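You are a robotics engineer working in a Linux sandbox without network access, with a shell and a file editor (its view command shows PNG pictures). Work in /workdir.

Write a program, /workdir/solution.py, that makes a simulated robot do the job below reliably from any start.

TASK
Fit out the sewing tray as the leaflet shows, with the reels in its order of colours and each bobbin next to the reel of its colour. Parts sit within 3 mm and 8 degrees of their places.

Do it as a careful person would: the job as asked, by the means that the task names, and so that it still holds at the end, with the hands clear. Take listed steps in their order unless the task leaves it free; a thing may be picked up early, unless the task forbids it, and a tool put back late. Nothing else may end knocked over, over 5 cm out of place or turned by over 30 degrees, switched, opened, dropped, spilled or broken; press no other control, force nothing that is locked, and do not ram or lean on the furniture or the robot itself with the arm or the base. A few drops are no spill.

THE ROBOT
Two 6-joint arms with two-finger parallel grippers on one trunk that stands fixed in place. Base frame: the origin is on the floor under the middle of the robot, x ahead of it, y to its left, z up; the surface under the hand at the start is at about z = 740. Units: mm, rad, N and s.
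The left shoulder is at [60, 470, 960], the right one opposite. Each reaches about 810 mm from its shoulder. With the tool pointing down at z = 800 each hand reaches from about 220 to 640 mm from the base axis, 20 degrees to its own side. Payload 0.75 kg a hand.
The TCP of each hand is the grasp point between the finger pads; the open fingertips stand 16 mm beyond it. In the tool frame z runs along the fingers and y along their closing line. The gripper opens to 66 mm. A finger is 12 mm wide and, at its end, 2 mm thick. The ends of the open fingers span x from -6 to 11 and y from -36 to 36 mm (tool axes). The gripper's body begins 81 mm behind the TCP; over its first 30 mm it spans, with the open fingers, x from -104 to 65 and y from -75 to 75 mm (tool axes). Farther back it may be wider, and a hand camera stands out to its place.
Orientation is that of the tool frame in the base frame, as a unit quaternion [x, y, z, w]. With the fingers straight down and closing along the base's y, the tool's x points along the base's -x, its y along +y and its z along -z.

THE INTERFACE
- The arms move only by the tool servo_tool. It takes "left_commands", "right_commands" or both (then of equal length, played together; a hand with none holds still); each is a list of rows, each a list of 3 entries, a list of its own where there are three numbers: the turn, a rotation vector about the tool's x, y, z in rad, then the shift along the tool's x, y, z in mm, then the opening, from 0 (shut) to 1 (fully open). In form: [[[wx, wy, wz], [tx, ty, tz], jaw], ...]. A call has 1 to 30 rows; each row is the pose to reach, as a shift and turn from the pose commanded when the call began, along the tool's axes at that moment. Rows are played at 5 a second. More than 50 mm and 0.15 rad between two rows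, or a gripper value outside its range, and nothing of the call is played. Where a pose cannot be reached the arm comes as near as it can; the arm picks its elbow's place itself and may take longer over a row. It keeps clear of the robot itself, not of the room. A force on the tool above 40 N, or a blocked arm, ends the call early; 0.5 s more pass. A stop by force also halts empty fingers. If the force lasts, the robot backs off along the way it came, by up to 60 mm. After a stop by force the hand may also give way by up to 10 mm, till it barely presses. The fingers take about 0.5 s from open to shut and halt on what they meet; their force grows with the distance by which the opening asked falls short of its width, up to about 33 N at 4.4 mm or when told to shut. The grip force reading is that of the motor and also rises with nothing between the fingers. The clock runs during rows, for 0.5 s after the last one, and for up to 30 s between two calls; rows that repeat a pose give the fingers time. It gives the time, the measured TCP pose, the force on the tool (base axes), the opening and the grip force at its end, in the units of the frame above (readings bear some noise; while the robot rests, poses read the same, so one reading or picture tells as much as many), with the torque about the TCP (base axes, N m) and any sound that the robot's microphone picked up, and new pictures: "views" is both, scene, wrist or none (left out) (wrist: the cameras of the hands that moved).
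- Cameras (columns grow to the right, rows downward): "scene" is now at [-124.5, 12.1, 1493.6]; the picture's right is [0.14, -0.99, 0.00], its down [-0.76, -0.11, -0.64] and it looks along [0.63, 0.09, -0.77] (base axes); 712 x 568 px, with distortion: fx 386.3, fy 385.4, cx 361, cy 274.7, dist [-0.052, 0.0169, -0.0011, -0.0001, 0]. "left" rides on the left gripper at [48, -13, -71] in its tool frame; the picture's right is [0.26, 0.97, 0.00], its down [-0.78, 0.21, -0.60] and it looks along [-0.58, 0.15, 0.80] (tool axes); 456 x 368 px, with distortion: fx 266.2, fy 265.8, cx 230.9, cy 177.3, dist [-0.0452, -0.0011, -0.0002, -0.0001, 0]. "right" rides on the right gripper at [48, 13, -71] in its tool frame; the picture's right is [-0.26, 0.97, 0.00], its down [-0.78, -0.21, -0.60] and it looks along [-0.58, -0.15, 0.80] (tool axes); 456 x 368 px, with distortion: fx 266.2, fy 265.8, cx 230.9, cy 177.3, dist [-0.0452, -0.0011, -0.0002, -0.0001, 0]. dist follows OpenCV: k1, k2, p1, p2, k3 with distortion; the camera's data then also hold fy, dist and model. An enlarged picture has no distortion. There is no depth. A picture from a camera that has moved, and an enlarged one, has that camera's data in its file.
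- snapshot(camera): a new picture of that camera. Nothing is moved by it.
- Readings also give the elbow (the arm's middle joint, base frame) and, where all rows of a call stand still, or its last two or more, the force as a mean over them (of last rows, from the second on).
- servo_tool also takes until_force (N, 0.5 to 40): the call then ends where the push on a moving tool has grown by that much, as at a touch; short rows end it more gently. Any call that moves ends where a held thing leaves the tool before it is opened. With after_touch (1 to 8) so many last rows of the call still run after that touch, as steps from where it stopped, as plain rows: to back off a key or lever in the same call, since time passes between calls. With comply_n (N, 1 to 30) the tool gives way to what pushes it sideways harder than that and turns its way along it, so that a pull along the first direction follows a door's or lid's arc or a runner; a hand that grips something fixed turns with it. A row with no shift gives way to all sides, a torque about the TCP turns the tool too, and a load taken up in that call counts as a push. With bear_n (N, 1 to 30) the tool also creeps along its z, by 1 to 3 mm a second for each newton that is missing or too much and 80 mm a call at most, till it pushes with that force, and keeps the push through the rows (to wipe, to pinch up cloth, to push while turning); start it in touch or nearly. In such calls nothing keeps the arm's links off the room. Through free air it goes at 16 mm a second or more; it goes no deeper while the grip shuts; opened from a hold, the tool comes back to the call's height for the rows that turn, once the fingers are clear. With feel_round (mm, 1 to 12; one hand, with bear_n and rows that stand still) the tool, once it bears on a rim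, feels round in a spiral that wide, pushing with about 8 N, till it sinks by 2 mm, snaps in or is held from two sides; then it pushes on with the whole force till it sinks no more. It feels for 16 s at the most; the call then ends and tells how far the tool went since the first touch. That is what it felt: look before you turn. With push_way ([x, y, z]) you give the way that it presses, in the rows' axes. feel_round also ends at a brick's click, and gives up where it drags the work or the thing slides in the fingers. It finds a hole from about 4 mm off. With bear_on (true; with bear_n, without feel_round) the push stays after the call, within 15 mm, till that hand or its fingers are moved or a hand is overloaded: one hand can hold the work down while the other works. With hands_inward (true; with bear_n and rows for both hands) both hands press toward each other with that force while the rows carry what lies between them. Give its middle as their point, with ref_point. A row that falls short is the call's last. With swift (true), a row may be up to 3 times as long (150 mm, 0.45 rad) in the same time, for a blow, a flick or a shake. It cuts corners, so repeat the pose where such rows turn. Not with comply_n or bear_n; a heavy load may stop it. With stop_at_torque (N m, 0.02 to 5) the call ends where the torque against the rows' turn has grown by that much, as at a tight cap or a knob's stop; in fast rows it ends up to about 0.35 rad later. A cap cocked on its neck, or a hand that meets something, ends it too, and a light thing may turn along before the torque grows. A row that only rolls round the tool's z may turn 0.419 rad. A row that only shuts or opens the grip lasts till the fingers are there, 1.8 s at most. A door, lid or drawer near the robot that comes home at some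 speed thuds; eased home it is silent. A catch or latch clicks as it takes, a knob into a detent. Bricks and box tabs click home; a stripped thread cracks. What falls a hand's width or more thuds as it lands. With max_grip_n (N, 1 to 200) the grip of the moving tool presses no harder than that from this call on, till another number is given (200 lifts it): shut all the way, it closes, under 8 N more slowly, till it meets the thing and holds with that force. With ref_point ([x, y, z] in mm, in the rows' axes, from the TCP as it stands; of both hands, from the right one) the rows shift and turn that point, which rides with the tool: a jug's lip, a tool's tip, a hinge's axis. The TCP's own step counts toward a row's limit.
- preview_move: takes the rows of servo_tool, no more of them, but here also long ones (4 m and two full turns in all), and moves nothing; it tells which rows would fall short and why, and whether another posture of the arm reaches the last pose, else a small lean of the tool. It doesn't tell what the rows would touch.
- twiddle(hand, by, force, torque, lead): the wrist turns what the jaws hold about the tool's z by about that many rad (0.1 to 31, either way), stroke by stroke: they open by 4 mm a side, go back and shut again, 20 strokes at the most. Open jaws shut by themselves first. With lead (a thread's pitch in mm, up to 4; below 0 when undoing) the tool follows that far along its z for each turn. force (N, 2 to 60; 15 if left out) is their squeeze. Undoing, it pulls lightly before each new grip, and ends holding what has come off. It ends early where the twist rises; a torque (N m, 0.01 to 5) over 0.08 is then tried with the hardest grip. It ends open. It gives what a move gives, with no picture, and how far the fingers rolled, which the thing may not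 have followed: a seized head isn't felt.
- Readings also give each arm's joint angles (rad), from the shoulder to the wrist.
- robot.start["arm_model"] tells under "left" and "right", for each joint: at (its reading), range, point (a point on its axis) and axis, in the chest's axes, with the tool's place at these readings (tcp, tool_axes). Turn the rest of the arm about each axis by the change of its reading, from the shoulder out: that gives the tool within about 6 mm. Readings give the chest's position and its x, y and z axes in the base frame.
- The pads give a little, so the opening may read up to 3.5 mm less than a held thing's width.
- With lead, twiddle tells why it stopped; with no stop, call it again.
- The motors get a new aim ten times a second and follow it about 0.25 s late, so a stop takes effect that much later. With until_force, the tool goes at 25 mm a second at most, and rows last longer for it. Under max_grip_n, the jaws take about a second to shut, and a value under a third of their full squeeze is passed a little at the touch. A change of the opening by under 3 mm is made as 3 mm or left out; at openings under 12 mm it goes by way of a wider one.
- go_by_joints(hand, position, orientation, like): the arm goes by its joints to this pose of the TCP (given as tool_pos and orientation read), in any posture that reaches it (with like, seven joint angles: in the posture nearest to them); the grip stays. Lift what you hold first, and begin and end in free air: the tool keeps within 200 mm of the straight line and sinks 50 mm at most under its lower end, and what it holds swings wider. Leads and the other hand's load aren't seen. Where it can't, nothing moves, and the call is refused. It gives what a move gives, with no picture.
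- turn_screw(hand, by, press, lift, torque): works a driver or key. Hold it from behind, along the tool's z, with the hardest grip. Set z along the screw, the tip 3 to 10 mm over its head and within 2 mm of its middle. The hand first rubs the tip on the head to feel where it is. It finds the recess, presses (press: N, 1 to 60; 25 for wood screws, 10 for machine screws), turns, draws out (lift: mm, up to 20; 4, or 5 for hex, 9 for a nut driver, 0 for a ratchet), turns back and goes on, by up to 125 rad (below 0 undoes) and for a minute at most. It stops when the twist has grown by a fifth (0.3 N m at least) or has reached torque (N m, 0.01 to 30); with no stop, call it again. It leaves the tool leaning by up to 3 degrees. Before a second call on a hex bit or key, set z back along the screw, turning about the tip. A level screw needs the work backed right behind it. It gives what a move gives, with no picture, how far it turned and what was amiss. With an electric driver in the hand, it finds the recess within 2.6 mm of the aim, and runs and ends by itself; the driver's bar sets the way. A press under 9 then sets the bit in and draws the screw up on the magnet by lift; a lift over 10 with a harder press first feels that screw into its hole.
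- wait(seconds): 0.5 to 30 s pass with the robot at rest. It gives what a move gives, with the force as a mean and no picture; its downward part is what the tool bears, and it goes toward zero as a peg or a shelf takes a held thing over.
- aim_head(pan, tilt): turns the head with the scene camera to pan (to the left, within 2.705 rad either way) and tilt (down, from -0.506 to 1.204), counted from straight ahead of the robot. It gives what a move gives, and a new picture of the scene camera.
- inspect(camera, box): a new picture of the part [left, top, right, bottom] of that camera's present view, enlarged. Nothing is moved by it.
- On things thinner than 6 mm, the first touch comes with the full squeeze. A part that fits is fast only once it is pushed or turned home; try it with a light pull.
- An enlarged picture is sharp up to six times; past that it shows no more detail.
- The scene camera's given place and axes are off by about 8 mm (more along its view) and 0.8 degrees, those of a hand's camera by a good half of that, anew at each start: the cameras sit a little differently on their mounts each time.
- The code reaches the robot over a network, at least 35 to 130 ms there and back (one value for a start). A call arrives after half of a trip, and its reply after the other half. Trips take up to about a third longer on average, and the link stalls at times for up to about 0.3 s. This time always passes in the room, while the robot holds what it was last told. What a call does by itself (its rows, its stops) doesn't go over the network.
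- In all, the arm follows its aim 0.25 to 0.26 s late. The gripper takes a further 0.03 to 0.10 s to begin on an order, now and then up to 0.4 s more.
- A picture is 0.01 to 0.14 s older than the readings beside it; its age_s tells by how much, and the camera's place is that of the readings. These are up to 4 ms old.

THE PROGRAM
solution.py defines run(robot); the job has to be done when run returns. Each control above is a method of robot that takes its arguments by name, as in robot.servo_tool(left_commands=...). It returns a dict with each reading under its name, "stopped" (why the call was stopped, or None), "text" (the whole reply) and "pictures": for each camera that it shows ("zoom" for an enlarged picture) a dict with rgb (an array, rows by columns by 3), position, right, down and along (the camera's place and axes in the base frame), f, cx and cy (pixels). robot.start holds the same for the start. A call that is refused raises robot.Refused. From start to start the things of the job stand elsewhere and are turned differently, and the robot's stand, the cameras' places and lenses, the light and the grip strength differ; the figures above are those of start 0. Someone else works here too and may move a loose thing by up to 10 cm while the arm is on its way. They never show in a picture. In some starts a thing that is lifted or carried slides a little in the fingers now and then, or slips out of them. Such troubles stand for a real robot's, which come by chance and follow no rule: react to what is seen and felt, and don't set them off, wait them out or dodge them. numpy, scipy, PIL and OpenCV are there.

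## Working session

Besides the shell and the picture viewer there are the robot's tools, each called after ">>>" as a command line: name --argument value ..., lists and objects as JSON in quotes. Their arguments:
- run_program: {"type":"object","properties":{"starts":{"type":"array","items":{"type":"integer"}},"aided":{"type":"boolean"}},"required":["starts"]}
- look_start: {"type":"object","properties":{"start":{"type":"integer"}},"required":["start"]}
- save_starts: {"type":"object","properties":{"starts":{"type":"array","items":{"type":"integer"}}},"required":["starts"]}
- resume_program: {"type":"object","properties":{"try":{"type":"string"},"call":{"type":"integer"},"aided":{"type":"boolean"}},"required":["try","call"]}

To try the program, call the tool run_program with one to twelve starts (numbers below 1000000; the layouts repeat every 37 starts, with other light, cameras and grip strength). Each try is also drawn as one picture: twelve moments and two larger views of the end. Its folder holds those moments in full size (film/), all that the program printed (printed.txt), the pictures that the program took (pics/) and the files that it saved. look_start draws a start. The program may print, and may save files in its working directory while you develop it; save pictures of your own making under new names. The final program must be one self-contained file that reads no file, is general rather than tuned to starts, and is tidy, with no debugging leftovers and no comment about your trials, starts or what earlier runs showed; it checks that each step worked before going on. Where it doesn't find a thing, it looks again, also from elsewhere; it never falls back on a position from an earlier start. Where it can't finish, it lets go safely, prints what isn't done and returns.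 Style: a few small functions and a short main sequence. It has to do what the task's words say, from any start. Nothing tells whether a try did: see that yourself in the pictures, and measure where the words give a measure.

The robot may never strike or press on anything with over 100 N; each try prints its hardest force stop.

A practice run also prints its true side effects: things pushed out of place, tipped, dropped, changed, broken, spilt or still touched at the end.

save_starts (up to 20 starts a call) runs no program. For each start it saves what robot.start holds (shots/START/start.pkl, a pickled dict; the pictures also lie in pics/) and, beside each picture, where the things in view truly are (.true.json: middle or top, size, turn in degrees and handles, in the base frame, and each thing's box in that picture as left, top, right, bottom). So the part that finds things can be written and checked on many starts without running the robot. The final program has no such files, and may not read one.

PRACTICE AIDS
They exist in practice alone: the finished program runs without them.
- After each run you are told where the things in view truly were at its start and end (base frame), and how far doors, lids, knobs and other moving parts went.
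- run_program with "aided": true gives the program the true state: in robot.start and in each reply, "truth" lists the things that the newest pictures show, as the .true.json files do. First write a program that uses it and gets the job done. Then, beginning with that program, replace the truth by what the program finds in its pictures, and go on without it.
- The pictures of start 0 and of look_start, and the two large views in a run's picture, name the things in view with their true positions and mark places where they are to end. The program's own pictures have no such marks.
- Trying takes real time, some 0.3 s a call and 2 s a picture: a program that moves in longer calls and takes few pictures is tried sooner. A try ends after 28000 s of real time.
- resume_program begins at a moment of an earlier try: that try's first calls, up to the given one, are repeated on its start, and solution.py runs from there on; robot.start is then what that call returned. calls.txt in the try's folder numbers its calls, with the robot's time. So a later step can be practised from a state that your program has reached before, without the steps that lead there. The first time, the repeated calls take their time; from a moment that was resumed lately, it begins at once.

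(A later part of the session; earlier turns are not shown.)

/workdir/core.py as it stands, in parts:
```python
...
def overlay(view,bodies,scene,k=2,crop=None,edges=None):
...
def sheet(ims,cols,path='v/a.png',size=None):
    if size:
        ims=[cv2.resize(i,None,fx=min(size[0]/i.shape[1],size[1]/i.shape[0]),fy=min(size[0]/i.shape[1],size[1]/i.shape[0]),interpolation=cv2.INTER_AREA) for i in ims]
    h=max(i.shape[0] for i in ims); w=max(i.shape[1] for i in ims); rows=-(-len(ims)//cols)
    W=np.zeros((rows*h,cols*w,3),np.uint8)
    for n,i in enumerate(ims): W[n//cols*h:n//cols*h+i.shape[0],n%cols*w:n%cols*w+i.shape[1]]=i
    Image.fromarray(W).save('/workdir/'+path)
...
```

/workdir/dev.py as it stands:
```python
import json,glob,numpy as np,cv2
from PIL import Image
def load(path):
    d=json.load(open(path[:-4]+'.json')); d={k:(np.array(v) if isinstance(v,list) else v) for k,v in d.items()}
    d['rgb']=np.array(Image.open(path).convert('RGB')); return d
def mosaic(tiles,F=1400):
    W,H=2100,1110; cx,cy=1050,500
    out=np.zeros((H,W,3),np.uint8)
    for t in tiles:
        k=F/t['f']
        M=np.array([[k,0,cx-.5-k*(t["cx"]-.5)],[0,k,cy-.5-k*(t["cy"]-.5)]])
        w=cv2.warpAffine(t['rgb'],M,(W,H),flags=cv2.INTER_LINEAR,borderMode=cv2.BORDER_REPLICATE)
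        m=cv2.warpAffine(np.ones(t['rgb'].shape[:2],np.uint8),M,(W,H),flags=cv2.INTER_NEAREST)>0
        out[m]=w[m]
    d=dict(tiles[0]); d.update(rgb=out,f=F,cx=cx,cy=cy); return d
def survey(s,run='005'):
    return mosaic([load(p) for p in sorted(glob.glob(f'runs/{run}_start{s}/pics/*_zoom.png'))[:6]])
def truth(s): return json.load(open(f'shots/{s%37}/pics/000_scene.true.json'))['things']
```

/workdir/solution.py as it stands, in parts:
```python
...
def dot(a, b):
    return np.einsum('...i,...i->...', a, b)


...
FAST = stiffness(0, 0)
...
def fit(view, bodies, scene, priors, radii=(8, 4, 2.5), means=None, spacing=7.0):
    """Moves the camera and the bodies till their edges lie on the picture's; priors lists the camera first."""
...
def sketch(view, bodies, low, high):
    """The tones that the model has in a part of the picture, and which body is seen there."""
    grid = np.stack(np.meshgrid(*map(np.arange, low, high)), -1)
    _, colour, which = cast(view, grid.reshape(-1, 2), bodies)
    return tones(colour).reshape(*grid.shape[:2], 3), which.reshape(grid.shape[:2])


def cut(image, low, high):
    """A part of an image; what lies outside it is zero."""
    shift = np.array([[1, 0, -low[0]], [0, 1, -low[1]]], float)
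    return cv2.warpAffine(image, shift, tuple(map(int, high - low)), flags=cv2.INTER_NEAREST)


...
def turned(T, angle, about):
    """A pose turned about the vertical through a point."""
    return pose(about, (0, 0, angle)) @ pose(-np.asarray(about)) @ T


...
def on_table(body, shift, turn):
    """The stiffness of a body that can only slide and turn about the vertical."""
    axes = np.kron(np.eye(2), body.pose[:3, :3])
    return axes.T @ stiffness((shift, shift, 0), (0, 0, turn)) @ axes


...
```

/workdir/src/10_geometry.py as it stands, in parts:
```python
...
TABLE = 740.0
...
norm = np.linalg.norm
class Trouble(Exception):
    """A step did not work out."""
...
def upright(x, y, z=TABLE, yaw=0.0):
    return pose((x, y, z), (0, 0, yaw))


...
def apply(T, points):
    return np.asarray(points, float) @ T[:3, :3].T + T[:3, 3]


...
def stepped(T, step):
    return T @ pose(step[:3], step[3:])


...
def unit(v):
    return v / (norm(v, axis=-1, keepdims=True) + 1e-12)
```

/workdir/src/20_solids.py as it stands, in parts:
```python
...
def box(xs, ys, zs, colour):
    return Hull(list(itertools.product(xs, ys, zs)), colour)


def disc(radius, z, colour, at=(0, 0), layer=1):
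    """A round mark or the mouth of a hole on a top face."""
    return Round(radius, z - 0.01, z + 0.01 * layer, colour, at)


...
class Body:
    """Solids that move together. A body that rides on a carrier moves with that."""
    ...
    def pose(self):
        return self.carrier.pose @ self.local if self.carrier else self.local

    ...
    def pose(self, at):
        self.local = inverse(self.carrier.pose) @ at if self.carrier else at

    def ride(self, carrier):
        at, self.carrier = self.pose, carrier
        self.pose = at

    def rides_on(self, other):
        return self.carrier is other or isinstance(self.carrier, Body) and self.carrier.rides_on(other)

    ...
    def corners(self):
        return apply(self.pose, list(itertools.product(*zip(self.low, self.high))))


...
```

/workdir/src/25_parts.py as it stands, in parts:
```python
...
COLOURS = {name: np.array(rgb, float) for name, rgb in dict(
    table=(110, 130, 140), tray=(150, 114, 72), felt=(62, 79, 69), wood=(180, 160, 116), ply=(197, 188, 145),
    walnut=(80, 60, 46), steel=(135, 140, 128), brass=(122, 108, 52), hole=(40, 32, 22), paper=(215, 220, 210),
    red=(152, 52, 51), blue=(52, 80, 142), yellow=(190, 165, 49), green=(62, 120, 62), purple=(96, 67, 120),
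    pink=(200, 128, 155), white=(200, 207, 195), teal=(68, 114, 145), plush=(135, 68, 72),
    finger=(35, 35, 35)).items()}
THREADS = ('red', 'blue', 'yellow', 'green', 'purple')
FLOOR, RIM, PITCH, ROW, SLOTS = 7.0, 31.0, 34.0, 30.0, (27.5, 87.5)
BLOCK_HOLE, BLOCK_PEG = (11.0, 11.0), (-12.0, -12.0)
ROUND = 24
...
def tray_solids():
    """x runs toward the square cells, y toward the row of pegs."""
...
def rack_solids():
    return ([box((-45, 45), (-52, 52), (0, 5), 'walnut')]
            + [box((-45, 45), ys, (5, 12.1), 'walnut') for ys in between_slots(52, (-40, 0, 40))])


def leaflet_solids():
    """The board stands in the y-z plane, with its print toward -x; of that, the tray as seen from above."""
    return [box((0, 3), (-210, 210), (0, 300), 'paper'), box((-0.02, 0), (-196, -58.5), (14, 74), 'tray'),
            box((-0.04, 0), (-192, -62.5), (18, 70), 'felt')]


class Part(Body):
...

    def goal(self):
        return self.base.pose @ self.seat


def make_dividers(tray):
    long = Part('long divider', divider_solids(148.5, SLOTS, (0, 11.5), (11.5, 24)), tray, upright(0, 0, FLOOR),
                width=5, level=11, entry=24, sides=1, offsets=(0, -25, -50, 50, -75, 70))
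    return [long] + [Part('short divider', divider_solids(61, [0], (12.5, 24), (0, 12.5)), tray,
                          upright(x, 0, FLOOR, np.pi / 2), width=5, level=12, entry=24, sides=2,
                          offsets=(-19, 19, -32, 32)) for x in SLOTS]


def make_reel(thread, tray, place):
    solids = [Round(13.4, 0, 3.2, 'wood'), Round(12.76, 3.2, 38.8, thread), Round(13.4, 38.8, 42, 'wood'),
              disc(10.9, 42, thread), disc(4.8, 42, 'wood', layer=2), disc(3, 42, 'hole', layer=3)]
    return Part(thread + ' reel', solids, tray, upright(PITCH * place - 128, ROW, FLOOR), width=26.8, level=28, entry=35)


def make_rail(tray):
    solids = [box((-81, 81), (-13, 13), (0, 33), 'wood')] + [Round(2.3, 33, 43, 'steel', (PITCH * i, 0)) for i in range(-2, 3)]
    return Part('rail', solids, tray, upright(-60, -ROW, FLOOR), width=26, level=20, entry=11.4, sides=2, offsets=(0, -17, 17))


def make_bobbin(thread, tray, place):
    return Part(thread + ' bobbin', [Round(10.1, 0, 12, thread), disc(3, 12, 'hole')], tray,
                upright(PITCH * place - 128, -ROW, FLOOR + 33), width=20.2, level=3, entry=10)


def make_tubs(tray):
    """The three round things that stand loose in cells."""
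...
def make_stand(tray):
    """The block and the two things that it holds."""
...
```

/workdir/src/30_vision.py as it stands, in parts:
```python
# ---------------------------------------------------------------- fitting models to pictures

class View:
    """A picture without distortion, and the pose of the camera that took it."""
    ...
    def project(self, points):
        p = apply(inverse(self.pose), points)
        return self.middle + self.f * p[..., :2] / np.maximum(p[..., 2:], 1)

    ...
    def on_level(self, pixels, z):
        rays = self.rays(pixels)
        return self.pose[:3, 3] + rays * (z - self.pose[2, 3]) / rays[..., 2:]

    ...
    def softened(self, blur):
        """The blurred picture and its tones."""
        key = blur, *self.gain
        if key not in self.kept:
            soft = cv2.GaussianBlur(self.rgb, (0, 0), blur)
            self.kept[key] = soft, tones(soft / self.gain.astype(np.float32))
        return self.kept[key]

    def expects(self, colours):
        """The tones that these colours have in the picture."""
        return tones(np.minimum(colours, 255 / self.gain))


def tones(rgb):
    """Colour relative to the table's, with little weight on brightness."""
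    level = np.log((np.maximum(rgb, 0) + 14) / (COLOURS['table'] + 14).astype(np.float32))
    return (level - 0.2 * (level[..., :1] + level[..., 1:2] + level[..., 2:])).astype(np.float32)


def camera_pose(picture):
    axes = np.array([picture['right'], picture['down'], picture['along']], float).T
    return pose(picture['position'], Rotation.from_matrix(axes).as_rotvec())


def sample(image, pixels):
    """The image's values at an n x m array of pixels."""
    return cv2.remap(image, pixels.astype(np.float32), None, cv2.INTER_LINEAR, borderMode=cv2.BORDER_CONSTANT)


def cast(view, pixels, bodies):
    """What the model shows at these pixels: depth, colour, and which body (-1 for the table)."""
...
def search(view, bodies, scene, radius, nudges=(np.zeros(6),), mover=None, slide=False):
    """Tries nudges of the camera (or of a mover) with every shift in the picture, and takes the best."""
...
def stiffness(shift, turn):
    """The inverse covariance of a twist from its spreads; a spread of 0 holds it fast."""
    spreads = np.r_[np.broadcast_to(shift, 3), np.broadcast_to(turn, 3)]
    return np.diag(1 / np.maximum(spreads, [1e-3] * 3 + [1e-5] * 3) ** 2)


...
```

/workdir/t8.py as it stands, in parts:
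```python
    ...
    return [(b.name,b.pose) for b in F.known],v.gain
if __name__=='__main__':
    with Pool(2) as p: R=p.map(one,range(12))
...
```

View /workdir/v/a.png

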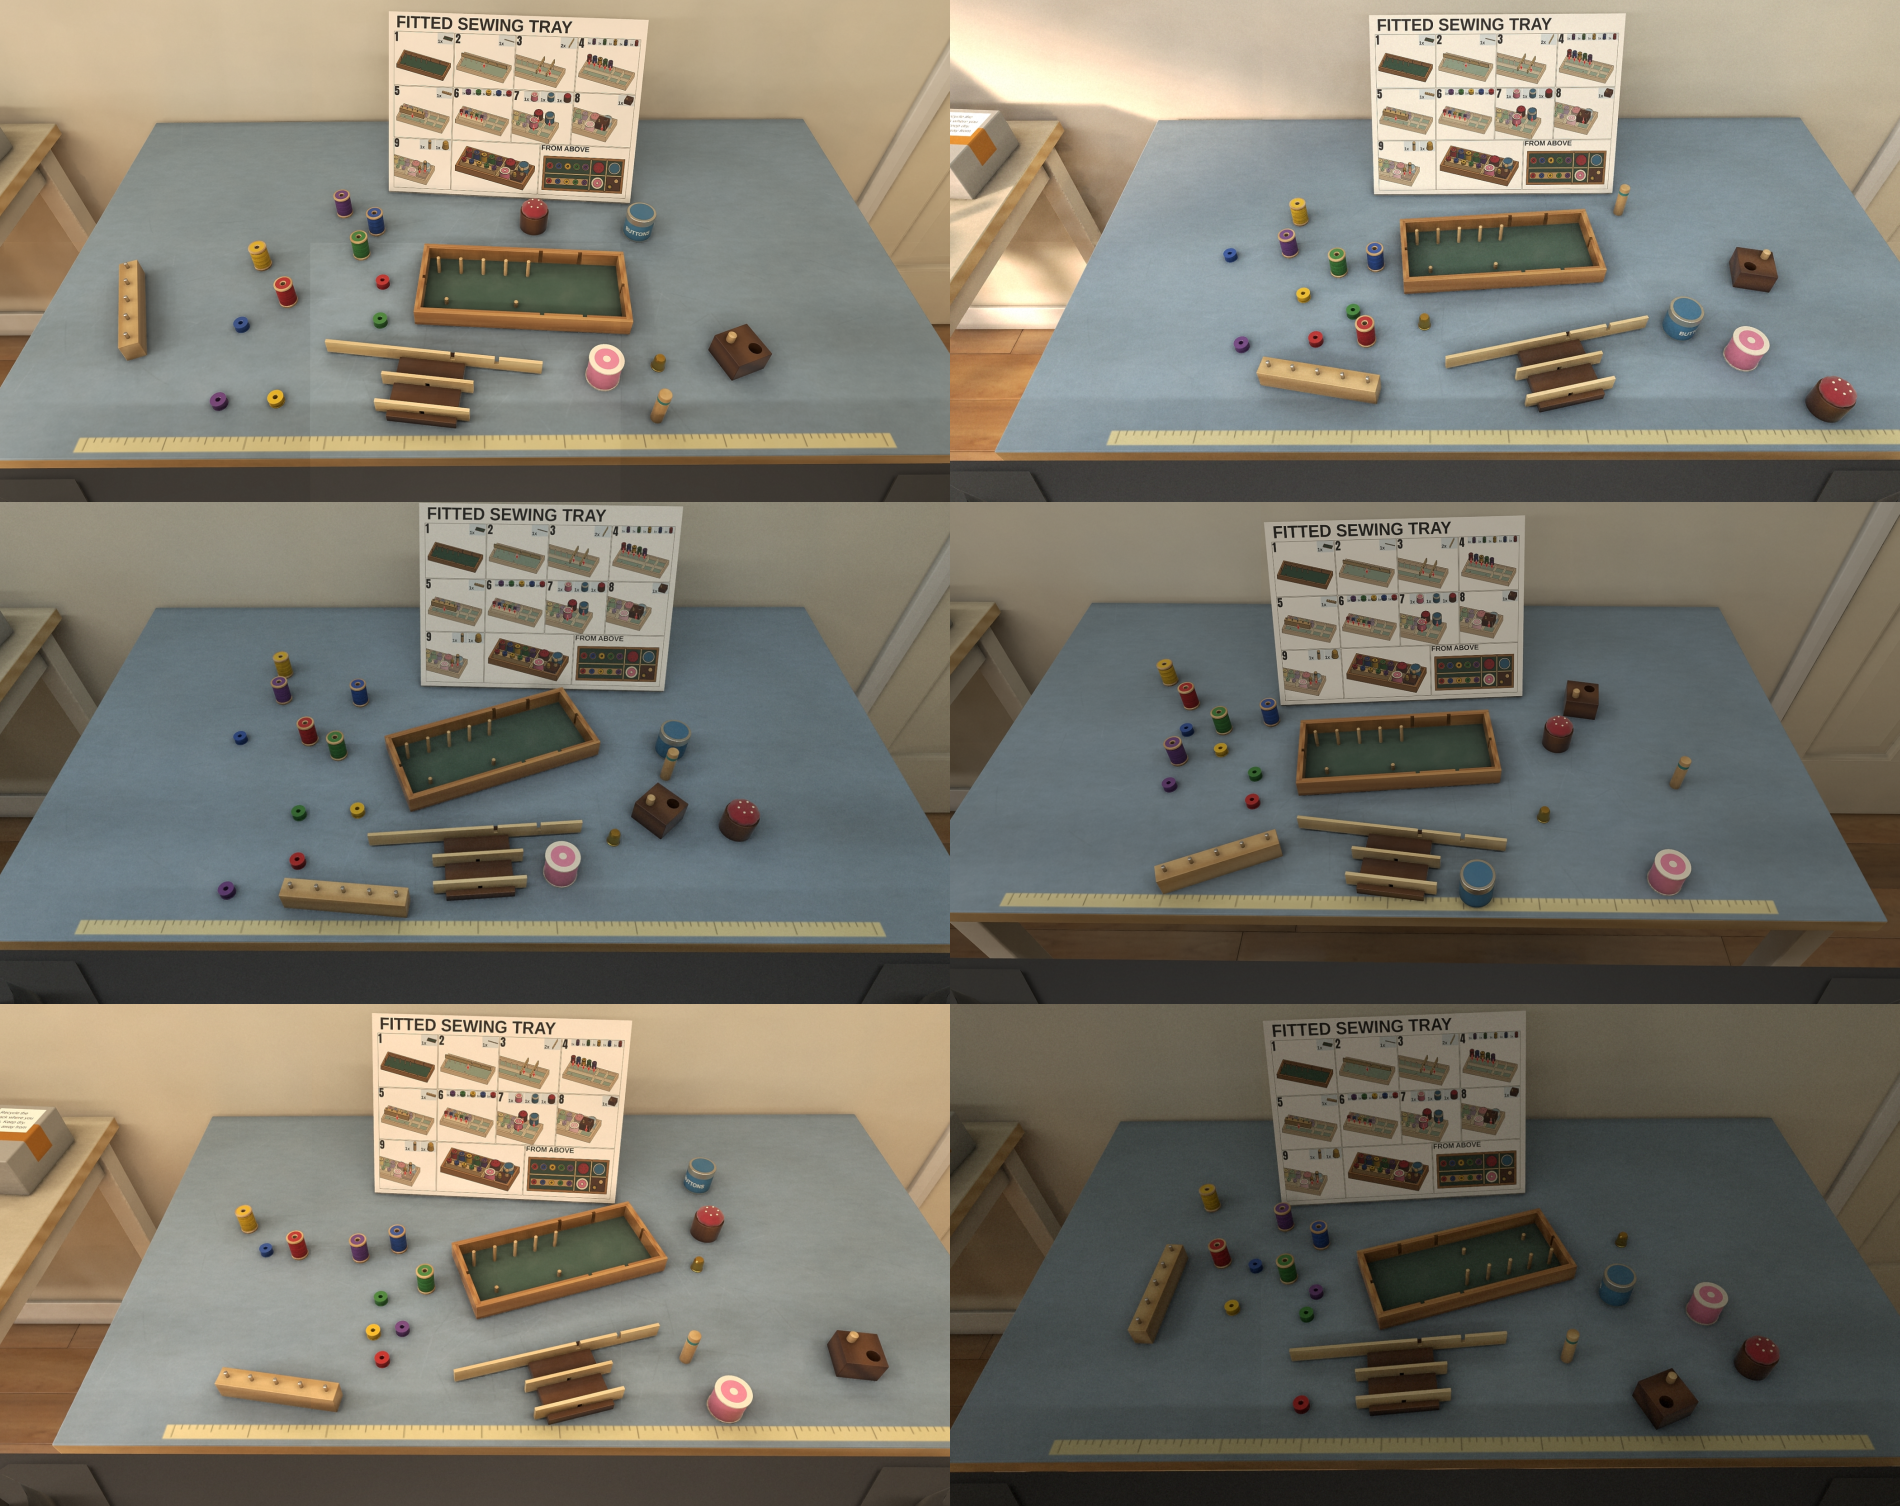

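```bash
cd /workdir && cat > t22.py <<'E'
from core import *
_,cams=pickle.load(open('v/trayfit.pkl','rb')); cams=[c[0] for c in cams[27:]]
for s in range(12):
    v=View(survey(s),cams[s]); 
    G=np.stack(np.meshgrid(np.arange(170,300,.5),np.arange(-700,700,1.),740),-1)[:,:,0]
    im=sample(v.rgb,v.project(G)); g=np.median(im[500:900,-30:],(0,1))/COLOURS['table']; im=im/g
    m=((im[...,1]-im[...,2]>40)&(im[...,1]>130)).astype(np.uint8); m=cv2.morphologyEx(m,cv2.MORPH_CLOSE,np.ones((5,5)))
    n,l,st,c=cv2.connectedComponentsWithStats(m); i=1+st[1:,4].argmax(); mm=l==i
    rows=np.flatnonzero(mm.sum(1)>20); xs=[np.flatnonzero(mm[r])[[0,-1]]/2+170 for r in rows[20:-20]]
    xs=np.array(xs); print(s,rows[[0,-1]]-700,np.median(xs,0),np.median(xs[:100],0),np.median(xs[-100:],0),np.median(im[mm],0), 'paper',np.percentile((v.rgb/g)[150:380,900:1100].reshape(-1,3),80,axis=0))
E
python3 t22.py
```

```text
0 [-411  581] [240. 256.] [242. 258.] [238.5 253.5] [179.16 180.43 136.03] paper [192.53 200.53 193.96]
1 [-356  296] [241.5 255.5] [240.  254.5] [242.5 257. ] [173.1  176.84 136.13] paper [204.91 212.21 210.46]
2 [-592  410] [240.5 257. ] [239.5 255. ] [242.5 258.5] [194.99 198.9  153.6 ] paper [237.58 245.33 232.49]Traceback (most recent call last):
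  File "/workdir/t22.py", line 8, in <module>
    n,l,st,c=cv2.connectedComponentsWithStats(m); i=1+st[1:,4].argmax(); mm=l==i
                                                      ~~~~~~~~~~~~~~~^^
ValueError: attempt to get argmax of an empty sequence
```

```bash
cd /workdir && python3 - <<'E'
p='src/25_parts.py'; s=open(p).read()
s=s.replace("paper=(215, 220, 210),","paper=(245, 253, 245),").replace("    finger=(35, 35, 35))","    tape=(180, 183, 140), finger=(35, 35, 35))")
open(p,'w').write(s)
E
cat > src/50_finding.py <<'E'
# ---------------------------------------------------------------- finding things with the head camera

def panorama(robot, f=1250):
    """One sharp picture of the table, joined from enlarged pieces of the head camera's view."""
    whole = View(robot.aim_head(pan=0.0, tilt=0.8)['pictures']['scene'])
    view, piece = copy.copy(whole), whole.size * whole.f / f - 4
    view.f, view.size, view.middle = f, whole.size * (3, 2), whole.size * (1.5, 1) - (0, 0.03 * f)

    def warped(image, source, flags=cv2.INTER_LINEAR):
        zoom = f / source.f
        return cv2.warpAffine(image, np.c_[np.eye(2) * zoom, view.middle - zoom * source.middle],
                              tuple(map(int, view.size)), flags=flags)

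    coarse = warped(whole.rgb, whole)
    view.rgb = coarse.copy()
    for place in itertools.product((-1, 0, 1), (-0.5, 0.5)):
        centre = whole.middle + piece * place + (0, 0.03 * whole.f)
        frame = [int(edge) for edge in np.r_[centre - piece / 2 - 2, centre + piece / 2 + 3]]
        tile = View(robot.inspect(camera='scene', box=frame)['pictures']['zoom'])
        inside = warped(np.ones(tile.rgb.shape[:2], np.float32), tile) > 0.999
        sharp = warped(tile.rgb, tile)[inside]
        view.rgb[inside] = sharp * coarse[inside].mean(0, float) / sharp.mean(0, float)
    return view


def shrunk(view, factor):
    small = copy.copy(view)
    small.size, small.f, small.middle = view.size // factor, view.f / factor, (view.middle + 0.5) / factor - 0.5
    width, height = small.size
    small.rgb = cv2.resize(view.rgb[:height * factor, :width * factor], (width, height), interpolation=cv2.INTER_AREA)
    small.kept = {}
    return small


def window_of(view, bodies):
    """The corners of the part of the picture that the bodies can cover."""
    pixels = view.project(np.concatenate([body.corners() for body in bodies]))
    return np.floor(pixels.min(0)).astype(int), np.ceil(pixels.max(0)).astype(int) + 1


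def sketch(view, bodies, low, high):
    """The tones that the model has in a part of the picture, and which body is seen there."""
    grid = np.stack(np.meshgrid(*map(np.arange, low, high)), -1)
    _, colour, which = cast(view, grid.reshape(-1, 2), bodies)
    return view.expects(colour).reshape(*grid.shape[:2], 3), which.reshape(grid.shape[:2])


def cut(image, low, high):
    """A part of an image; what lies outside it is zero."""
    shift = np.array([[1, 0, -low[0]], [0, 1, -low[1]]], float)
    return cv2.warpAffine(image, shift, tuple(map(int, high - low)), flags=cv2.INTER_NEAREST)


def turned(T, angle, about):
    """A pose turned about the vertical through a point."""
    return pose(about, (0, 0, angle)) @ pose(-np.asarray(about)) @ T


def on_table(body, shift, turn):
    """The stiffness of a body that can only slide and turn about the vertical."""
    axes = np.kron(np.eye(2), body.pose[:3, :3])
    return axes.T @ stiffness((shift, shift, 0), (0, 0, turn)) @ axes


class Finder:
    """Explains a picture of the whole table thing by thing. A group is a body and what rides on it."""

    def __init__(self, view):
        self.view, self.known = view, []
        grid = np.stack(np.meshgrid(np.linspace(270, 700, 30), np.linspace(-500, 500, 60), TABLE), -1)
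        view.gain = np.median(sample(view.rgb, view.project(grid[:, :, 0])), (0, 1)) / COLOURS['table']
        self.levels = {factor: shrunk(view, factor) for factor in (2, 4, 8)}
        self.seen = {factor: tones(level.rgb / view.gain) for factor, level in self.levels.items()}
        self.unexplained = {factor: dot(seen, seen) for factor, seen in self.seen.items()}

    def accept(self, group):
        self.known += group
        for factor, level in self.levels.items():
            level.pose = self.view.pose
            low, high = (corner.clip(0, level.size) for corner in window_of(level, group))
            if (high > low).all():
                expected, which = sketch(level, group, low, high)
                window = np.s_[low[1]:high[1], low[0]:high[0]]
                left = self.seen[factor][window] - expected
                self.unexplained[factor][window] = np.minimum(self.unexplained[factor][window], dot(left, left))

    def guesses(self, group, rests, spots):
        """The poses near some spots at which the group's colours would explain most, best first."""
        body, found = group[0], []
        factor = 8 if body.reach > 60 else 4 if body.reach > 20 else 2
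        level = self.levels[factor]
        for spot, rest in itertools.product(spots, rests):
            body.pose = upright(*spot) @ rest
            centre, (low, high) = body.centre(), window_of(level, group)
            around = level.project(centre + 70 * np.array([(1, 1, 0), (-1, 1, 0), (1, -1, 0), (-1, -1, 0)]))
            reach = np.abs(around - level.project(centre)).max(0).astype(int)
            there, free = (cut(image[factor], low - reach, high + reach) for image in (self.seen, self.unexplained))
            if (free > 0.1).sum() < 0.08 * np.prod(high - low):
                continue
            expected, which = sketch(level, group, low, high)
            mask, energy = (which >= 0).astype(np.float32), (expected ** 2).sum()
            misfit = (cv2.matchTemplate(dot(there, there), mask, cv2.TM_CCORR) + energy
                      - 2 * cv2.matchTemplate(there, expected, cv2.TM_CCORR))
            score = (np.minimum(cv2.matchTemplate(free, mask, cv2.TM_CCORR), energy) - misfit) / energy
            shift = np.unravel_index(score.argmax(), score.shape)[::-1] - reach
            found.append((score.max(), pose(level.on_level(level.project(centre) + shift, centre[2]) - centre) @ body.pose))
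        chosen = []
        for score, at in sorted(found, key=lambda f: -f[0]):
            if score > -0.1 and sum(norm(apply(at, body.middle) - apply(c, body.middle)) < 15 for c in chosen) < 2:
                chosen.append(at)
        return chosen

    def likeness(self, group):
        """How well the colours fit where the group stands, from 0 to 1."""
        factor = 4 if group[0].reach > 60 else 2
        low, high = window_of(self.levels[factor], group)
        expected, which = sketch(self.levels[factor], group + self.known, low, high)
        own = (which >= 0) & (which < len(group))
        off = (cut(self.seen[factor], low, high) - expected)[own]
        return max(0, 1 - (off ** 2).sum() / ((expected[own] ** 2).sum() + 1e-6)) * own.any()

    def settle(self, group, at):
        """Fits the group near a guess; gives its merit and pose."""
        body, scene = group[0], group + self.known
        body.pose = at
        search(self.levels[2], [body], scene, 7, mover=body)
        centre = body.centre()
        body.pose = pose(self.view.on_level(self.view.project(centre), apply(at, body.middle)[2]) - centre) @ body.pose
        radii = (10, 6, 4, 3) if body.reach > 35 else (5, 3)
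        result = fit(self.view, [body], scene, [FAST, on_table(body, 12, 0.1)], radii)
        return result.support[0] * np.sqrt(self.likeness(group)), body.pose

    def find(self, group, rests, spots, turns=(0,), enough=0.7):
        """Searches the table for a group; turns are those that its outline does not tell apart."""
        best = 0, None
        for guess in self.guesses(group, rests, spots)[:8]:
            centre = apply(guess, group[0].middle)
            best = max([best] + [self.settle(group, turned(guess, t, centre)) for t in turns], key=lambda f: f[0])
            if best[0] > enough:
                break
        return best
E
cat > t23.py <<'E'
from core import *
from multiprocessing import Pool
def yaws(n,span=np.pi): return [upright(0,0,0,a) for a in np.arange(n)*span/n]
def grid(xs,ys): return list(itertools.product(xs,ys))
ALL=grid(range(250,800,130),range(-650,651,130))
def one(s):
    v=View(survey(s)); F=Finder(v); o=[]; t0=time.time()
    def do(group,*a,**k):
        t=time.time(); m,at=F.find(group,*a,**k); o.append(f'{group[0].name[:5]}:{m:.2f}({time.time()-t:.0f})')
        if at is not None: group[0].pose=at; F.accept(group)
    tray=Body('tray',tray_solids()); do([tray],yaws(18),grid((400,530,660),range(-260,261,130)),(0,np.pi))
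    r=fit(v,[tray],[tray],[stiffness((6,6,12),0.012),on_table(tray,20,0.05)],(6,4,3),means=[camera_pose(survey(s)),tray.pose]); F.known=[]; F.accept([tray]); o.append(f'{r.support[0]:.2f}')
    leaf=Body('leaflet',leaflet_solids()); do([leaf],[upright(0,0,0,a)@pose(turn=(0,0.51,0)) for a in(-.15,-.05,.05,.15)],grid((640,770),range(-260,261,130)),enough=0.3)
    tape=Body('tape',[box((-8,8),(-500,500),(0,0.05),'tape')]); do([tape],yaws(1),grid((240,),(-130,0,130)),enough=0.3)
    rack=Body('rack',rack_solids(),np.eye(4)); D=make_dividers(tray)
    for d,y in zip(D,(40,0,-40)): d.pose=pose((0,y,5)); d.ride(rack)
    do([rack]+D,yaws(36,2*np.pi),grid((300,430),range(-260,261,130)),enough=0.5)
    do([make_rail(tray)],yaws(12),ALL)
    for p in make_tubs(tray): do([p],yaws(1),ALL,enough=.6)
    B=make_stand(tray); do([B[0]],yaws(4,np.pi/2),ALL,np.arange(4)*np.pi/2)
    for p in [make_reel(c,tray,0) for c in THREADS]+[B[2]]+[make_bobbin(c,tray,0) for c in THREADS]+[B[1]]: do([p],yaws(1),ALL)
    T=truth(s); e=[np.round(b.centre()[:2]-t['centre'][:2]) for b,t in ((tray,T[0]),(D[0],T[1]))]
    print(s,' '.join(o),int(time.time()-t0),*e,flush=True)
    return overlay(v,F.known,F.known,1)
if __name__=='__main__':
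    with Pool(2) as p: R=p.map(one,range(12))
    pickle.dump(R,open('v/ov.pkl','wb'))
E
export OMP_NUM_THREADS=1; time python3 t23.py
```

```text
2 tray:0.77(3) 0.90 leafl:0.38(0) tape:0.49(0) rack:0.90(2) rail:0.77(2) pincu:0.71(0) canis:0.82(0) ribbo:0.91(0) block:0.94(1) red r:0.86(0) blue :0.82(0) yello:0.65(0) green:0.86(0) purpl:0.84(0) needl:0.92(0) red b:0.62(0) blue :0.35(0) yello:0.53(0) green:0.74(0) purpl:0.81(0) thimb:0.80(0) 11 [-4. -4.] [-3. -3.]
0 tray:0.78(3) 0.91 leafl:0.38(0) tape:0.28(0) rack:0.87(2) rail:0.73(2) pincu:0.70(0) canis:0.83(0) ribbo:0.88(0) block:0.96(1) red r:0.91(0) blue :0.82(0) yello:0.63(0) green:0.87(0) purpl:0.88(0) needl:0.93(0) red b:0.54(0) blue :0.34(0) yello:0.48(0) green:0.68(0) purpl:0.85(0) thimb:0.89(0) 11 [-2. 10.] [-1.  7.]
1 tray:0.76(3) 0.88 leafl:0.39(0) tape:0.50(0) rack:0.91(2) rail:0.84(2) pincu:0.58(1) canis:0.79(0) ribbo:0.89(0) block:0.92(1) red r:0.91(0) blue :0.84(0) yello:0.71(0) green:0.89(0) purpl:0.85(0) needl:0.89(0) red b:0.45(0) blue :0.36(0) yello:0.61(0) green:0.80(0) purpl:0.90(0) thimb:0.80(0) 12 [-2. -8.] [-3. -8.]
3 tray:0.70(6) 0.91 leafl:0.38(0) tape:0.50(0) rack:0.91(2) rail:0.77(2) pincu:0.75(0) canis:0.80(0) ribbo:0.87(0) block:0.98(1) red r:0.88(0) blue :0.78(0) yello:0.70(0) green:0.88(0) purpl:0.87(0) needl:0.20(0) red b:0.47(0) blue :0.36(0) yello:0.48(0) green:0.68(0) purpl:0.80(0) thimb:0.83(0) 15 [-3. -0.] [-3. -1.]
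4 tray:0.60(6) 0.91 leafl:0.33(0) tape:0.49(0) rack:0.87(2) rail:0.69(2) pincu:0.61(0) canis:0.82(0) ribbo:0.90(0) block:0.87(1) red r:0.88(0) blue :0.79(0) yello:0.73(0) green:0.85(0) purpl:0.83(0) needl:0.93(0) red b:0.44(0) blue :0.36(0) yello:0.41(0) green:0.75(0) purpl:0.74(0) thimb:0.82(0) 15 [ 5. -5.] [ 6. -4.]
6 tray:0.45(6) 0.92 leafl:0.42(0) tape:0.46(0) rack:0.80(2) rail:0.78(2) pincu:0.72(0) canis:0.82(0) ribbo:0.88(0) block:0.95(1) red r:0.87(0) blue :0.79(0) yello:0.66(0) green:0.86(0) purpl:0.85(0) needl:0.92(0) red b:0.43(0) blue :0.36(0) yello:0.40(0) green:0.78(0) purpl:0.84(0) thimb:0.86(0) 16 [-4.  3.] [-3.  1.]
5 tray:0.41(6) 0.92 leafl:0.32(0) tape:0.50(0) rack:0.89(2) rail:0.89(2) pincu:0.74(0) canis:0.56(1) ribbo:0.92(0) block:0.90(1) red r:0.90(0) blue :0.81(0) yello:0.68(0) green:0.89(0) purpl:0.87(0) needl:0.95(0) red b:0.47(0) blue :0.35(0) yello:0.53(0) green:0.63(0) purpl:0.75(0) thimb:0.83(0) 16 [-4. -2.] [-3. -0.]
7 tray:0.90(3) 0.93 leafl:0.36(0) tape:0.47(0) rack:0.87(2) rail:0.81(2) pincu:0.67(0) canis:0.85(0) ribbo:0.89(0) block:0.86(2) red r:0.91(0) blue :0.83(0) yello:0.66(0) green:0.89(0) purpl:0.85(0) needl:0.95(0) red b:0.45(0) blue :0.34(0) yello:0.48(0) green:0.59(0) purpl:0.66(0) thimb:0.83(0) 14 [-2. -5.] [-2. -4.]
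8 tray:0.66(5) 0.92 leafl:0.18(1) tape:0.50(0) rack:0.87(2) rail:0.95(2) pincu:0.76(0) canis:0.84(0) ribbo:0.89(0) block:0.98(1) red r:0.90(0) blue :0.84(0) yello:0.66(0) green:0.85(0) purpl:0.85(0) needl:0.91(0) red b:0.44(0) blue :0.36(0) yello:0.48(0) green:0.83(0) purpl:0.86(0) thimb:0.77(0) 15 [-3. -5.] [-4. -5.]
10 tray:0.68(6) 0.92 leafl:0.36(0) tape:0.29(0) rack:0.89(2) rail:0.80(2) pincu:0.72(0) canis:0.83(0) ribbo:0.92(0) block:0.96(1) red r:0.91(0) blue :0.76(0) yello:0.67(0) green:0.89(0) purpl:0.87(0) needl:0.88(0) red b:0.46(0) blue :0.36(0) yello:0.47(0) green:0.70(0) purpl:0.89(0) thimb:0.78(0) 15 [ -2. -11.] [-1. -9.]
9 tray:0.73(3) 0.89 leafl:0.29(1) tape:0.49(0) rack:0.80(2) rail:0.14(2) pincu:0.72(0) canis:0.80(0) ribbo:0.87(0) block:0.93(1) red r:0.91(0) blue :0.82(0) yello:0.69(0) green:0.82(0) purpl:0.85(0) needl:0.93(0) red b:0.54(0) blue :0.34(0) yello:0.46(0) green:0.77(0) purpl:0.84(0) thimb:0.82(0) 12 [-3. -3.] [-3. -2.]
11 tray:0.53(5) 0.84 leafl:0.31(0) tape:0.50(0) rack:0.88(2) rail:0.72(2) pincu:0.71(0) canis:0.80(0) ribbo:0.88(0) block:0.91(1) red r:0.87(0) blue :0.78(0) yello:0.62(0) green:0.86(0) purpl:0.84(0) needl:0.86(0) red b:0.54(0) blue :0.34(0) yello:0.41(0) green:0.63(0) purpl:0.62(0) thimb:0.78(0) 14 [-9.  8.] [-10.   7.]
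real	1m33.755s
user	2m58.378s
sys	0m2.318s
```

```bash
cd /workdir && python3 - <<'E'
from core import *
R=pickle.load(open('v/ov.pkl','rb'))
a=R[3][250:1050,300:1900]; b=R[9][250:1050,300:1900]
sheet([a,b],1)
E
```

```text
(no output)
```

View /workdir/v/a.png

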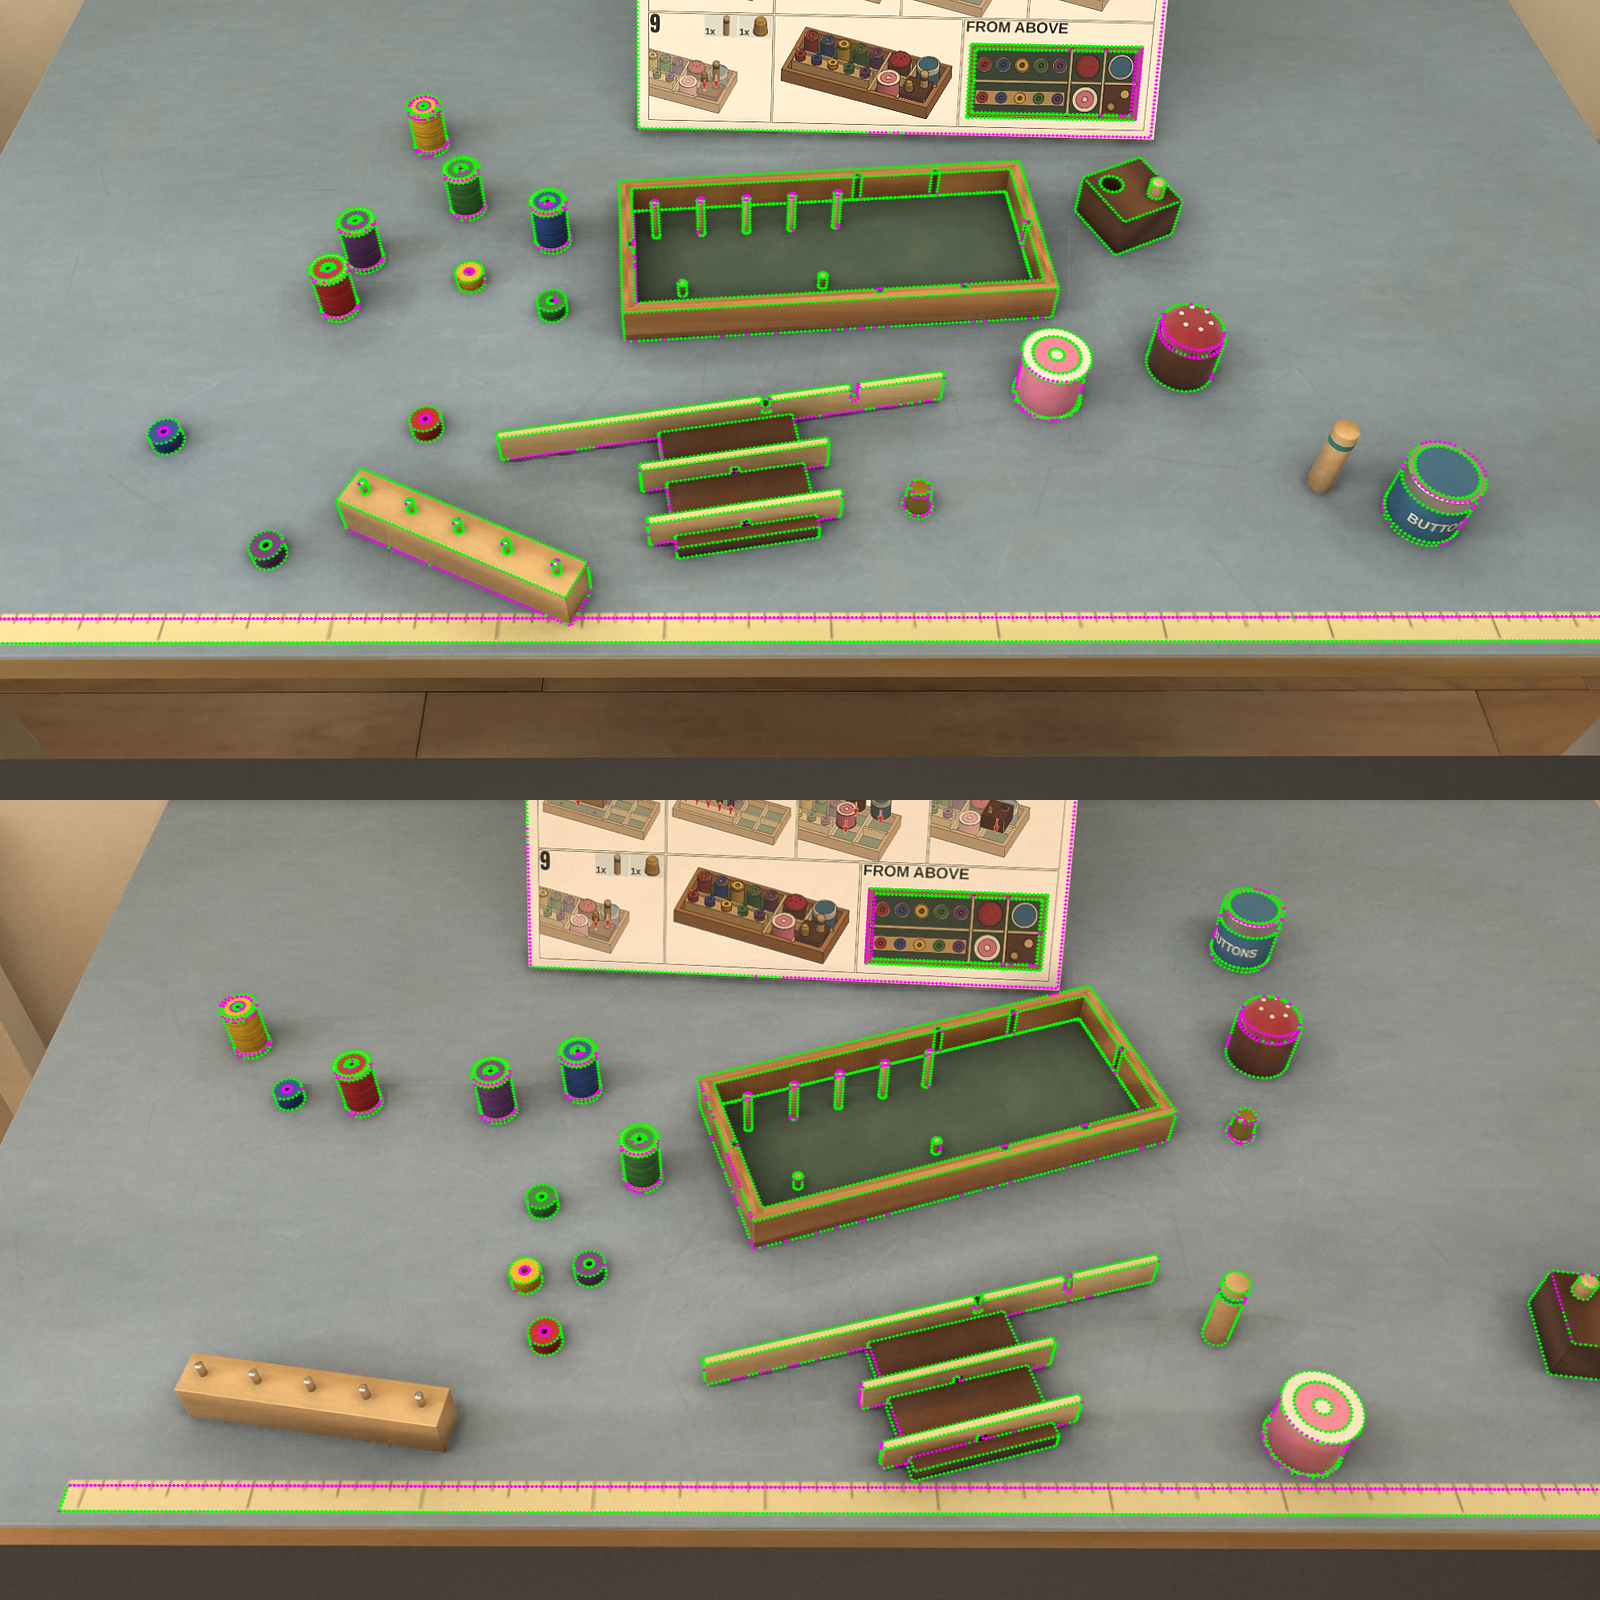

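```bash
cd /workdir && python3 - <<'E'
p='src/25_parts.py'; s=open(p).read()
s=s.replace("THREADS = ('red', 'blue', 'yellow', 'green', 'purple')\n","THREADS = ('red', 'blue', 'yellow', 'green', 'purple')\nCOLOURS.update({'dark ' + thread: 0.35 * COLOURS[thread] for thread in THREADS})\n")
s=s.replace("disc(3, 12, 'hole')]","disc(3, 12, 'dark ' + thread)]")
s=s.replace("box((-0.02, 0), (-196, -58.5), (14, 74), 'tray'),","box((-0.02, 0), (-197, -58), (14, 74), 'tray'),").replace("(-192, -62.5), (18, 70)","(-193, -62), (18, 70)")
open(p,'w').write(s)
p='src/50_finding.py'; s=open(p).read()
s=s.replace('''        self.unexplained = {factor: dot(seen, seen) for factor, seen in self.seen.items()}
''','''        bare = cv2.erode((norm(self.seen[8], axis=2) < 0.2).astype(np.uint8), np.ones((3, 3)))
        outline = max(cv2.findContours(bare, cv2.RETR_EXTERNAL, cv2.CHAIN_APPROX_SIMPLE)[0], key=cv2.contourArea)
        top = cv2.fillConvexPoly(np.zeros(bare.shape, np.float32), cv2.convexHull(outline), 1)
        self.unexplained = {factor: dot(seen, seen) * cv2.resize(top, seen.shape[1::-1]) for factor, seen in self.seen.items()}
''')
s=s.replace('''        self.known += group
        for factor, level in self.levels.items():
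            level.pose = self.view.pose
''','''        self.known += group
        for factor, level in self.levels.items():
''')
s=s.replace('''    def find(self, group, rests, spots, turns=(0,), enough=0.7):
        """Searches the table for a group; turns are those that its outline does not tell apart."""
        best = 0, None
        for guess in self.guesses(group, rests, spots)[:8]:
            centre = apply(guess, group[0].middle)
            best = max([best] + [self.settle(group, turned(guess, t, centre)) for t in turns], key=lambda f: f[0])
            if best[0] > enough:
                break
        return best
''','''    def find(self, group, rests, spots, turns=1, enough=0.6):
        """Searches the table for a group, trying so many turns of each guess; gives the best merit and pose."""
        best = 0, None
        for guess in self.guesses(group, rests, spots)[:8]:
            centre = apply(guess, group[0].middle)
            tries = [self.settle(group, turned(guess, 2 * np.pi * i / turns, centre)) for i in range(turns)]
            best = max([best] + tries, key=lambda f: f[0])
            if best[0] > enough:
                break
        return best

    def place(self, group, rests, spots, turns=1, enough=0.6):
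        """Finds a group and takes it as explained."""
        merit, at = self.find(group, rests, spots, turns, enough)
        if merit < 0.5 * enough:
            raise Trouble(f'the {group[0].name} is not to be seen')
        group[0].pose = at
        self.accept(group)
''')
open(p,'w').write(s)
E
cat > src/55_table.py <<'E'
# ---------------------------------------------------------------- what stands on the table

def yaws(count, span=np.pi):
    return [upright(0, 0, 0, span * i / count) for i in range(count)]


def grid(xs, half):
    return list(itertools.product(xs, range(-half, half + 1, 130)))


EVERYWHERE = grid(range(250, 900, 130), 650)


def colour_order(view, leaflet):
    """The threads in the order in which the leaflet's view from above shows reels and bobbins."""
    ring = 3.3 * np.array([(0, np.cos(a), np.sin(a)) for a in np.arange(8) * np.pi / 4])
    spots = np.array([[(0, -70 - 15.1 * i, s) for s in (58, 31)] for i in range(5)])
    points = (spots[:, :, None] + ring).reshape(5, -1, 3)
    inks, best = unit(tones(0.7 * np.array([COLOURS[t] for t in THREADS])) - tones(COLOURS['steel'] / 2)), (-9, None)
    for shift in itertools.product([0], range(-4, 5, 2), range(-4, 5, 2)):
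        seen = np.median(sample(view.softened(0.7)[1], view.project(apply(leaflet.pose, points + shift))), axis=1)
        fits = (seen - tones(COLOURS['steel'] / 2)) @ inks.T
        best = max([best] + [(fits[range(5), order].sum(), order) for order in itertools.permutations(range(5))])
    return [THREADS[i] for i in best[1]]


class Table:
    """The tray, its parts in the leaflet's order and what else stands about, each where it was last seen."""

    def __init__(self, view):
        self.tray, self.rack = Body('tray', tray_solids()), Body('rack', rack_solids(), np.eye(4))
        self.leaflet = Body('leaflet', leaflet_solids())
        self.tape = Body('tape', [box((-10, 10), (-500, 500), (0, 0.05), 'tape')])
        self.aim_camera(view)
        finder = Finder(view)
        finder.accept([self.tray])
        finder.place([self.tape], yaws(1), grid([240], 130), enough=0.3)
        leans = [upright(0, 0, 0, yaw) @ pose(turn=(0, 0.51, 0)) for yaw in (-0.15, -0.05, 0.05, 0.15)]
        finder.place([self.leaflet], leans, grid([640, 770], 260), enough=0.25)
        dividers, order = make_dividers(self.tray), colour_order(view, self.leaflet)
        for divider, y in zip(dividers, (40, 0, -40)):
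            divider.pose = pose((0, y, 5))
            divider.ride(self.rack)
        finder.place([self.rack] + dividers, yaws(36, 2 * np.pi), grid([300, 430], 260))
        self.parts = (dividers + [make_reel(thread, self.tray, i) for i, thread in enumerate(order)]
                      + [make_rail(self.tray)] + [make_bobbin(thread, self.tray, i) for i, thread in enumerate(order)]
                      + make_tubs(self.tray) + make_stand(self.tray))
        self.bodies = [self.tray, self.rack, self.leaflet, self.tape] + self.parts
        for part in sorted(self.parts[3:], key=lambda p: -p.reach):
            finder.place([part], part.headings(), EVERYWHERE, 4 if part.sides == 1 else 1)
        loose = [self.tray, self.rack] + self.parts[3:]
        fit(view, loose, self.bodies, [stiffness(4, 0.006)] + [on_table(body, 5, 0.03) for body in loose], (3, 2.5))
        self.camera = view.pose

    def aim_camera(self, view):
        """Finds the tray, and by its known size on the table where the head camera truly is."""
        tray, given = self.tray, view.pose
        Finder(view).place([tray], yaws(18), grid([400, 530, 660], 260), turns=2, enough=0.4)
        found = []
        for at in (tray.pose, stepped(tray.pose, np.r_[np.zeros(5), np.pi])):
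            view.pose, tray.pose = given, at
            result = fit(view, [tray], [tray], [stiffness((6, 6, 12), 0.012), on_table(tray, 20, 0.05)], (8, 6, 4, 3))
            found.append((result.support[0], view.pose, tray.pose))
        _, view.pose, tray.pose = max(found, key=lambda f: f[0])

    def group(self, body):
        return [body] + [other for other in self.bodies if other.rides_on(body)]

    def others(self, part):
        """What the hand and this part must keep clear of."""
        return [body for body in self.bodies if body not in self.group(part) and body is not self.tape]
E
python3 - <<'E'
p='/workdir/src/25_parts.py'; s=open(p).read()
s=s.replace('''    def goal(self):''','''    def headings(self):
        """Turns about the vertical that are close enough together to find the part by."""
        return yaws(*{ROUND: (1,), 2: (12,)}.get(self.sides, (4, np.pi / 2) if self.reach < 60 else (36, 2 * np.pi)))

    def goal(self):''')
open(p,'w').write(s)
E
cat > t23.py <<'E'
from core import *
from multiprocessing import Pool
_place=Finder.place; _find=Finder.find; o=[]
def find(self,g,*a,**k):
    r=_find(self,g,*a,**k); o.append(f'{r[0]:.2f}'[1:]); return r
Finder.find=find
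def one(s):
    v=View(survey(s)); t0=time.time(); o.clear()
    W=Table(v); T=truth(s); e=[np.round(b.centre()[:2]-t['centre'][:2]) for b,t in ((W.tray,T[0]),(W.parts[0],T[1]),(W.parts[8],T[4]))]
    print(s,' '.join(o),int(time.time()-t0),*e,''.join(p.name[0] for p in W.parts[3:8]),flush=True)
    return W
if __name__=='__main__':
    with Pool(2) as p: R=p.map(one,range(12))
    pickle.dump(R,open('v/tables.pkl','wb')); print([p.name for p in sorted(R[0].parts[3:],key=lambda p:-p.reach)])
E
export OMP_NUM_THREADS=1; time python3 t23.py
```

```text
4 .60 .93 .42 .87 .69 .87 .61 .82 .90 .93 .88 .79 .70 .85 .83 .82 .97 .96 .84 .96 .97 12 [ 5. -5.] [ 5. -4.] [ 4. -4.] rbygpmultiprocessing.pool.RemoteTraceback: 
"""
Traceback (most recent call last):
  File "/workdir/t23.py", line 9, in one
    W=Table(v); T=truth(s); e=[np.round(b.centre()[:2]-t['centre'][:2]) for b,t in ((W.tray,T[0]),(W.parts[0],T[1]),(W.parts[8],T[4]))]
  File "/workdir/src/55_table.py", line 39, in __init__
    finder.place([self.leaflet], leans, grid([640, 770], 260), enough=0.25)
    ~~~~~~~~~~~~^^^^^^^^^^^^^^^^^^^^^^^^^^^^^^^^^^^^^^^^^^^^^^^^^^^^^^^^^^^
  File "/workdir/src/50_finding.py", line 150, in place
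    raise Trouble(f'the {group[0].name} is not to be seen')
core.Trouble: the leaflet is not to be seen
"""

The above exception was the direct cause of the following exception:

Traceback (most recent call last):
  File "/workdir/t23.py", line 13, in <module>
    with Pool(2) as p: R=p.map(one,range(12))
                         ~~~~~^^^^^^^^^^^^^^^
core.Trouble: the leaflet is not to be seen

real	0m23.670s
user	0m39.054s
sys	0m1.733s
```

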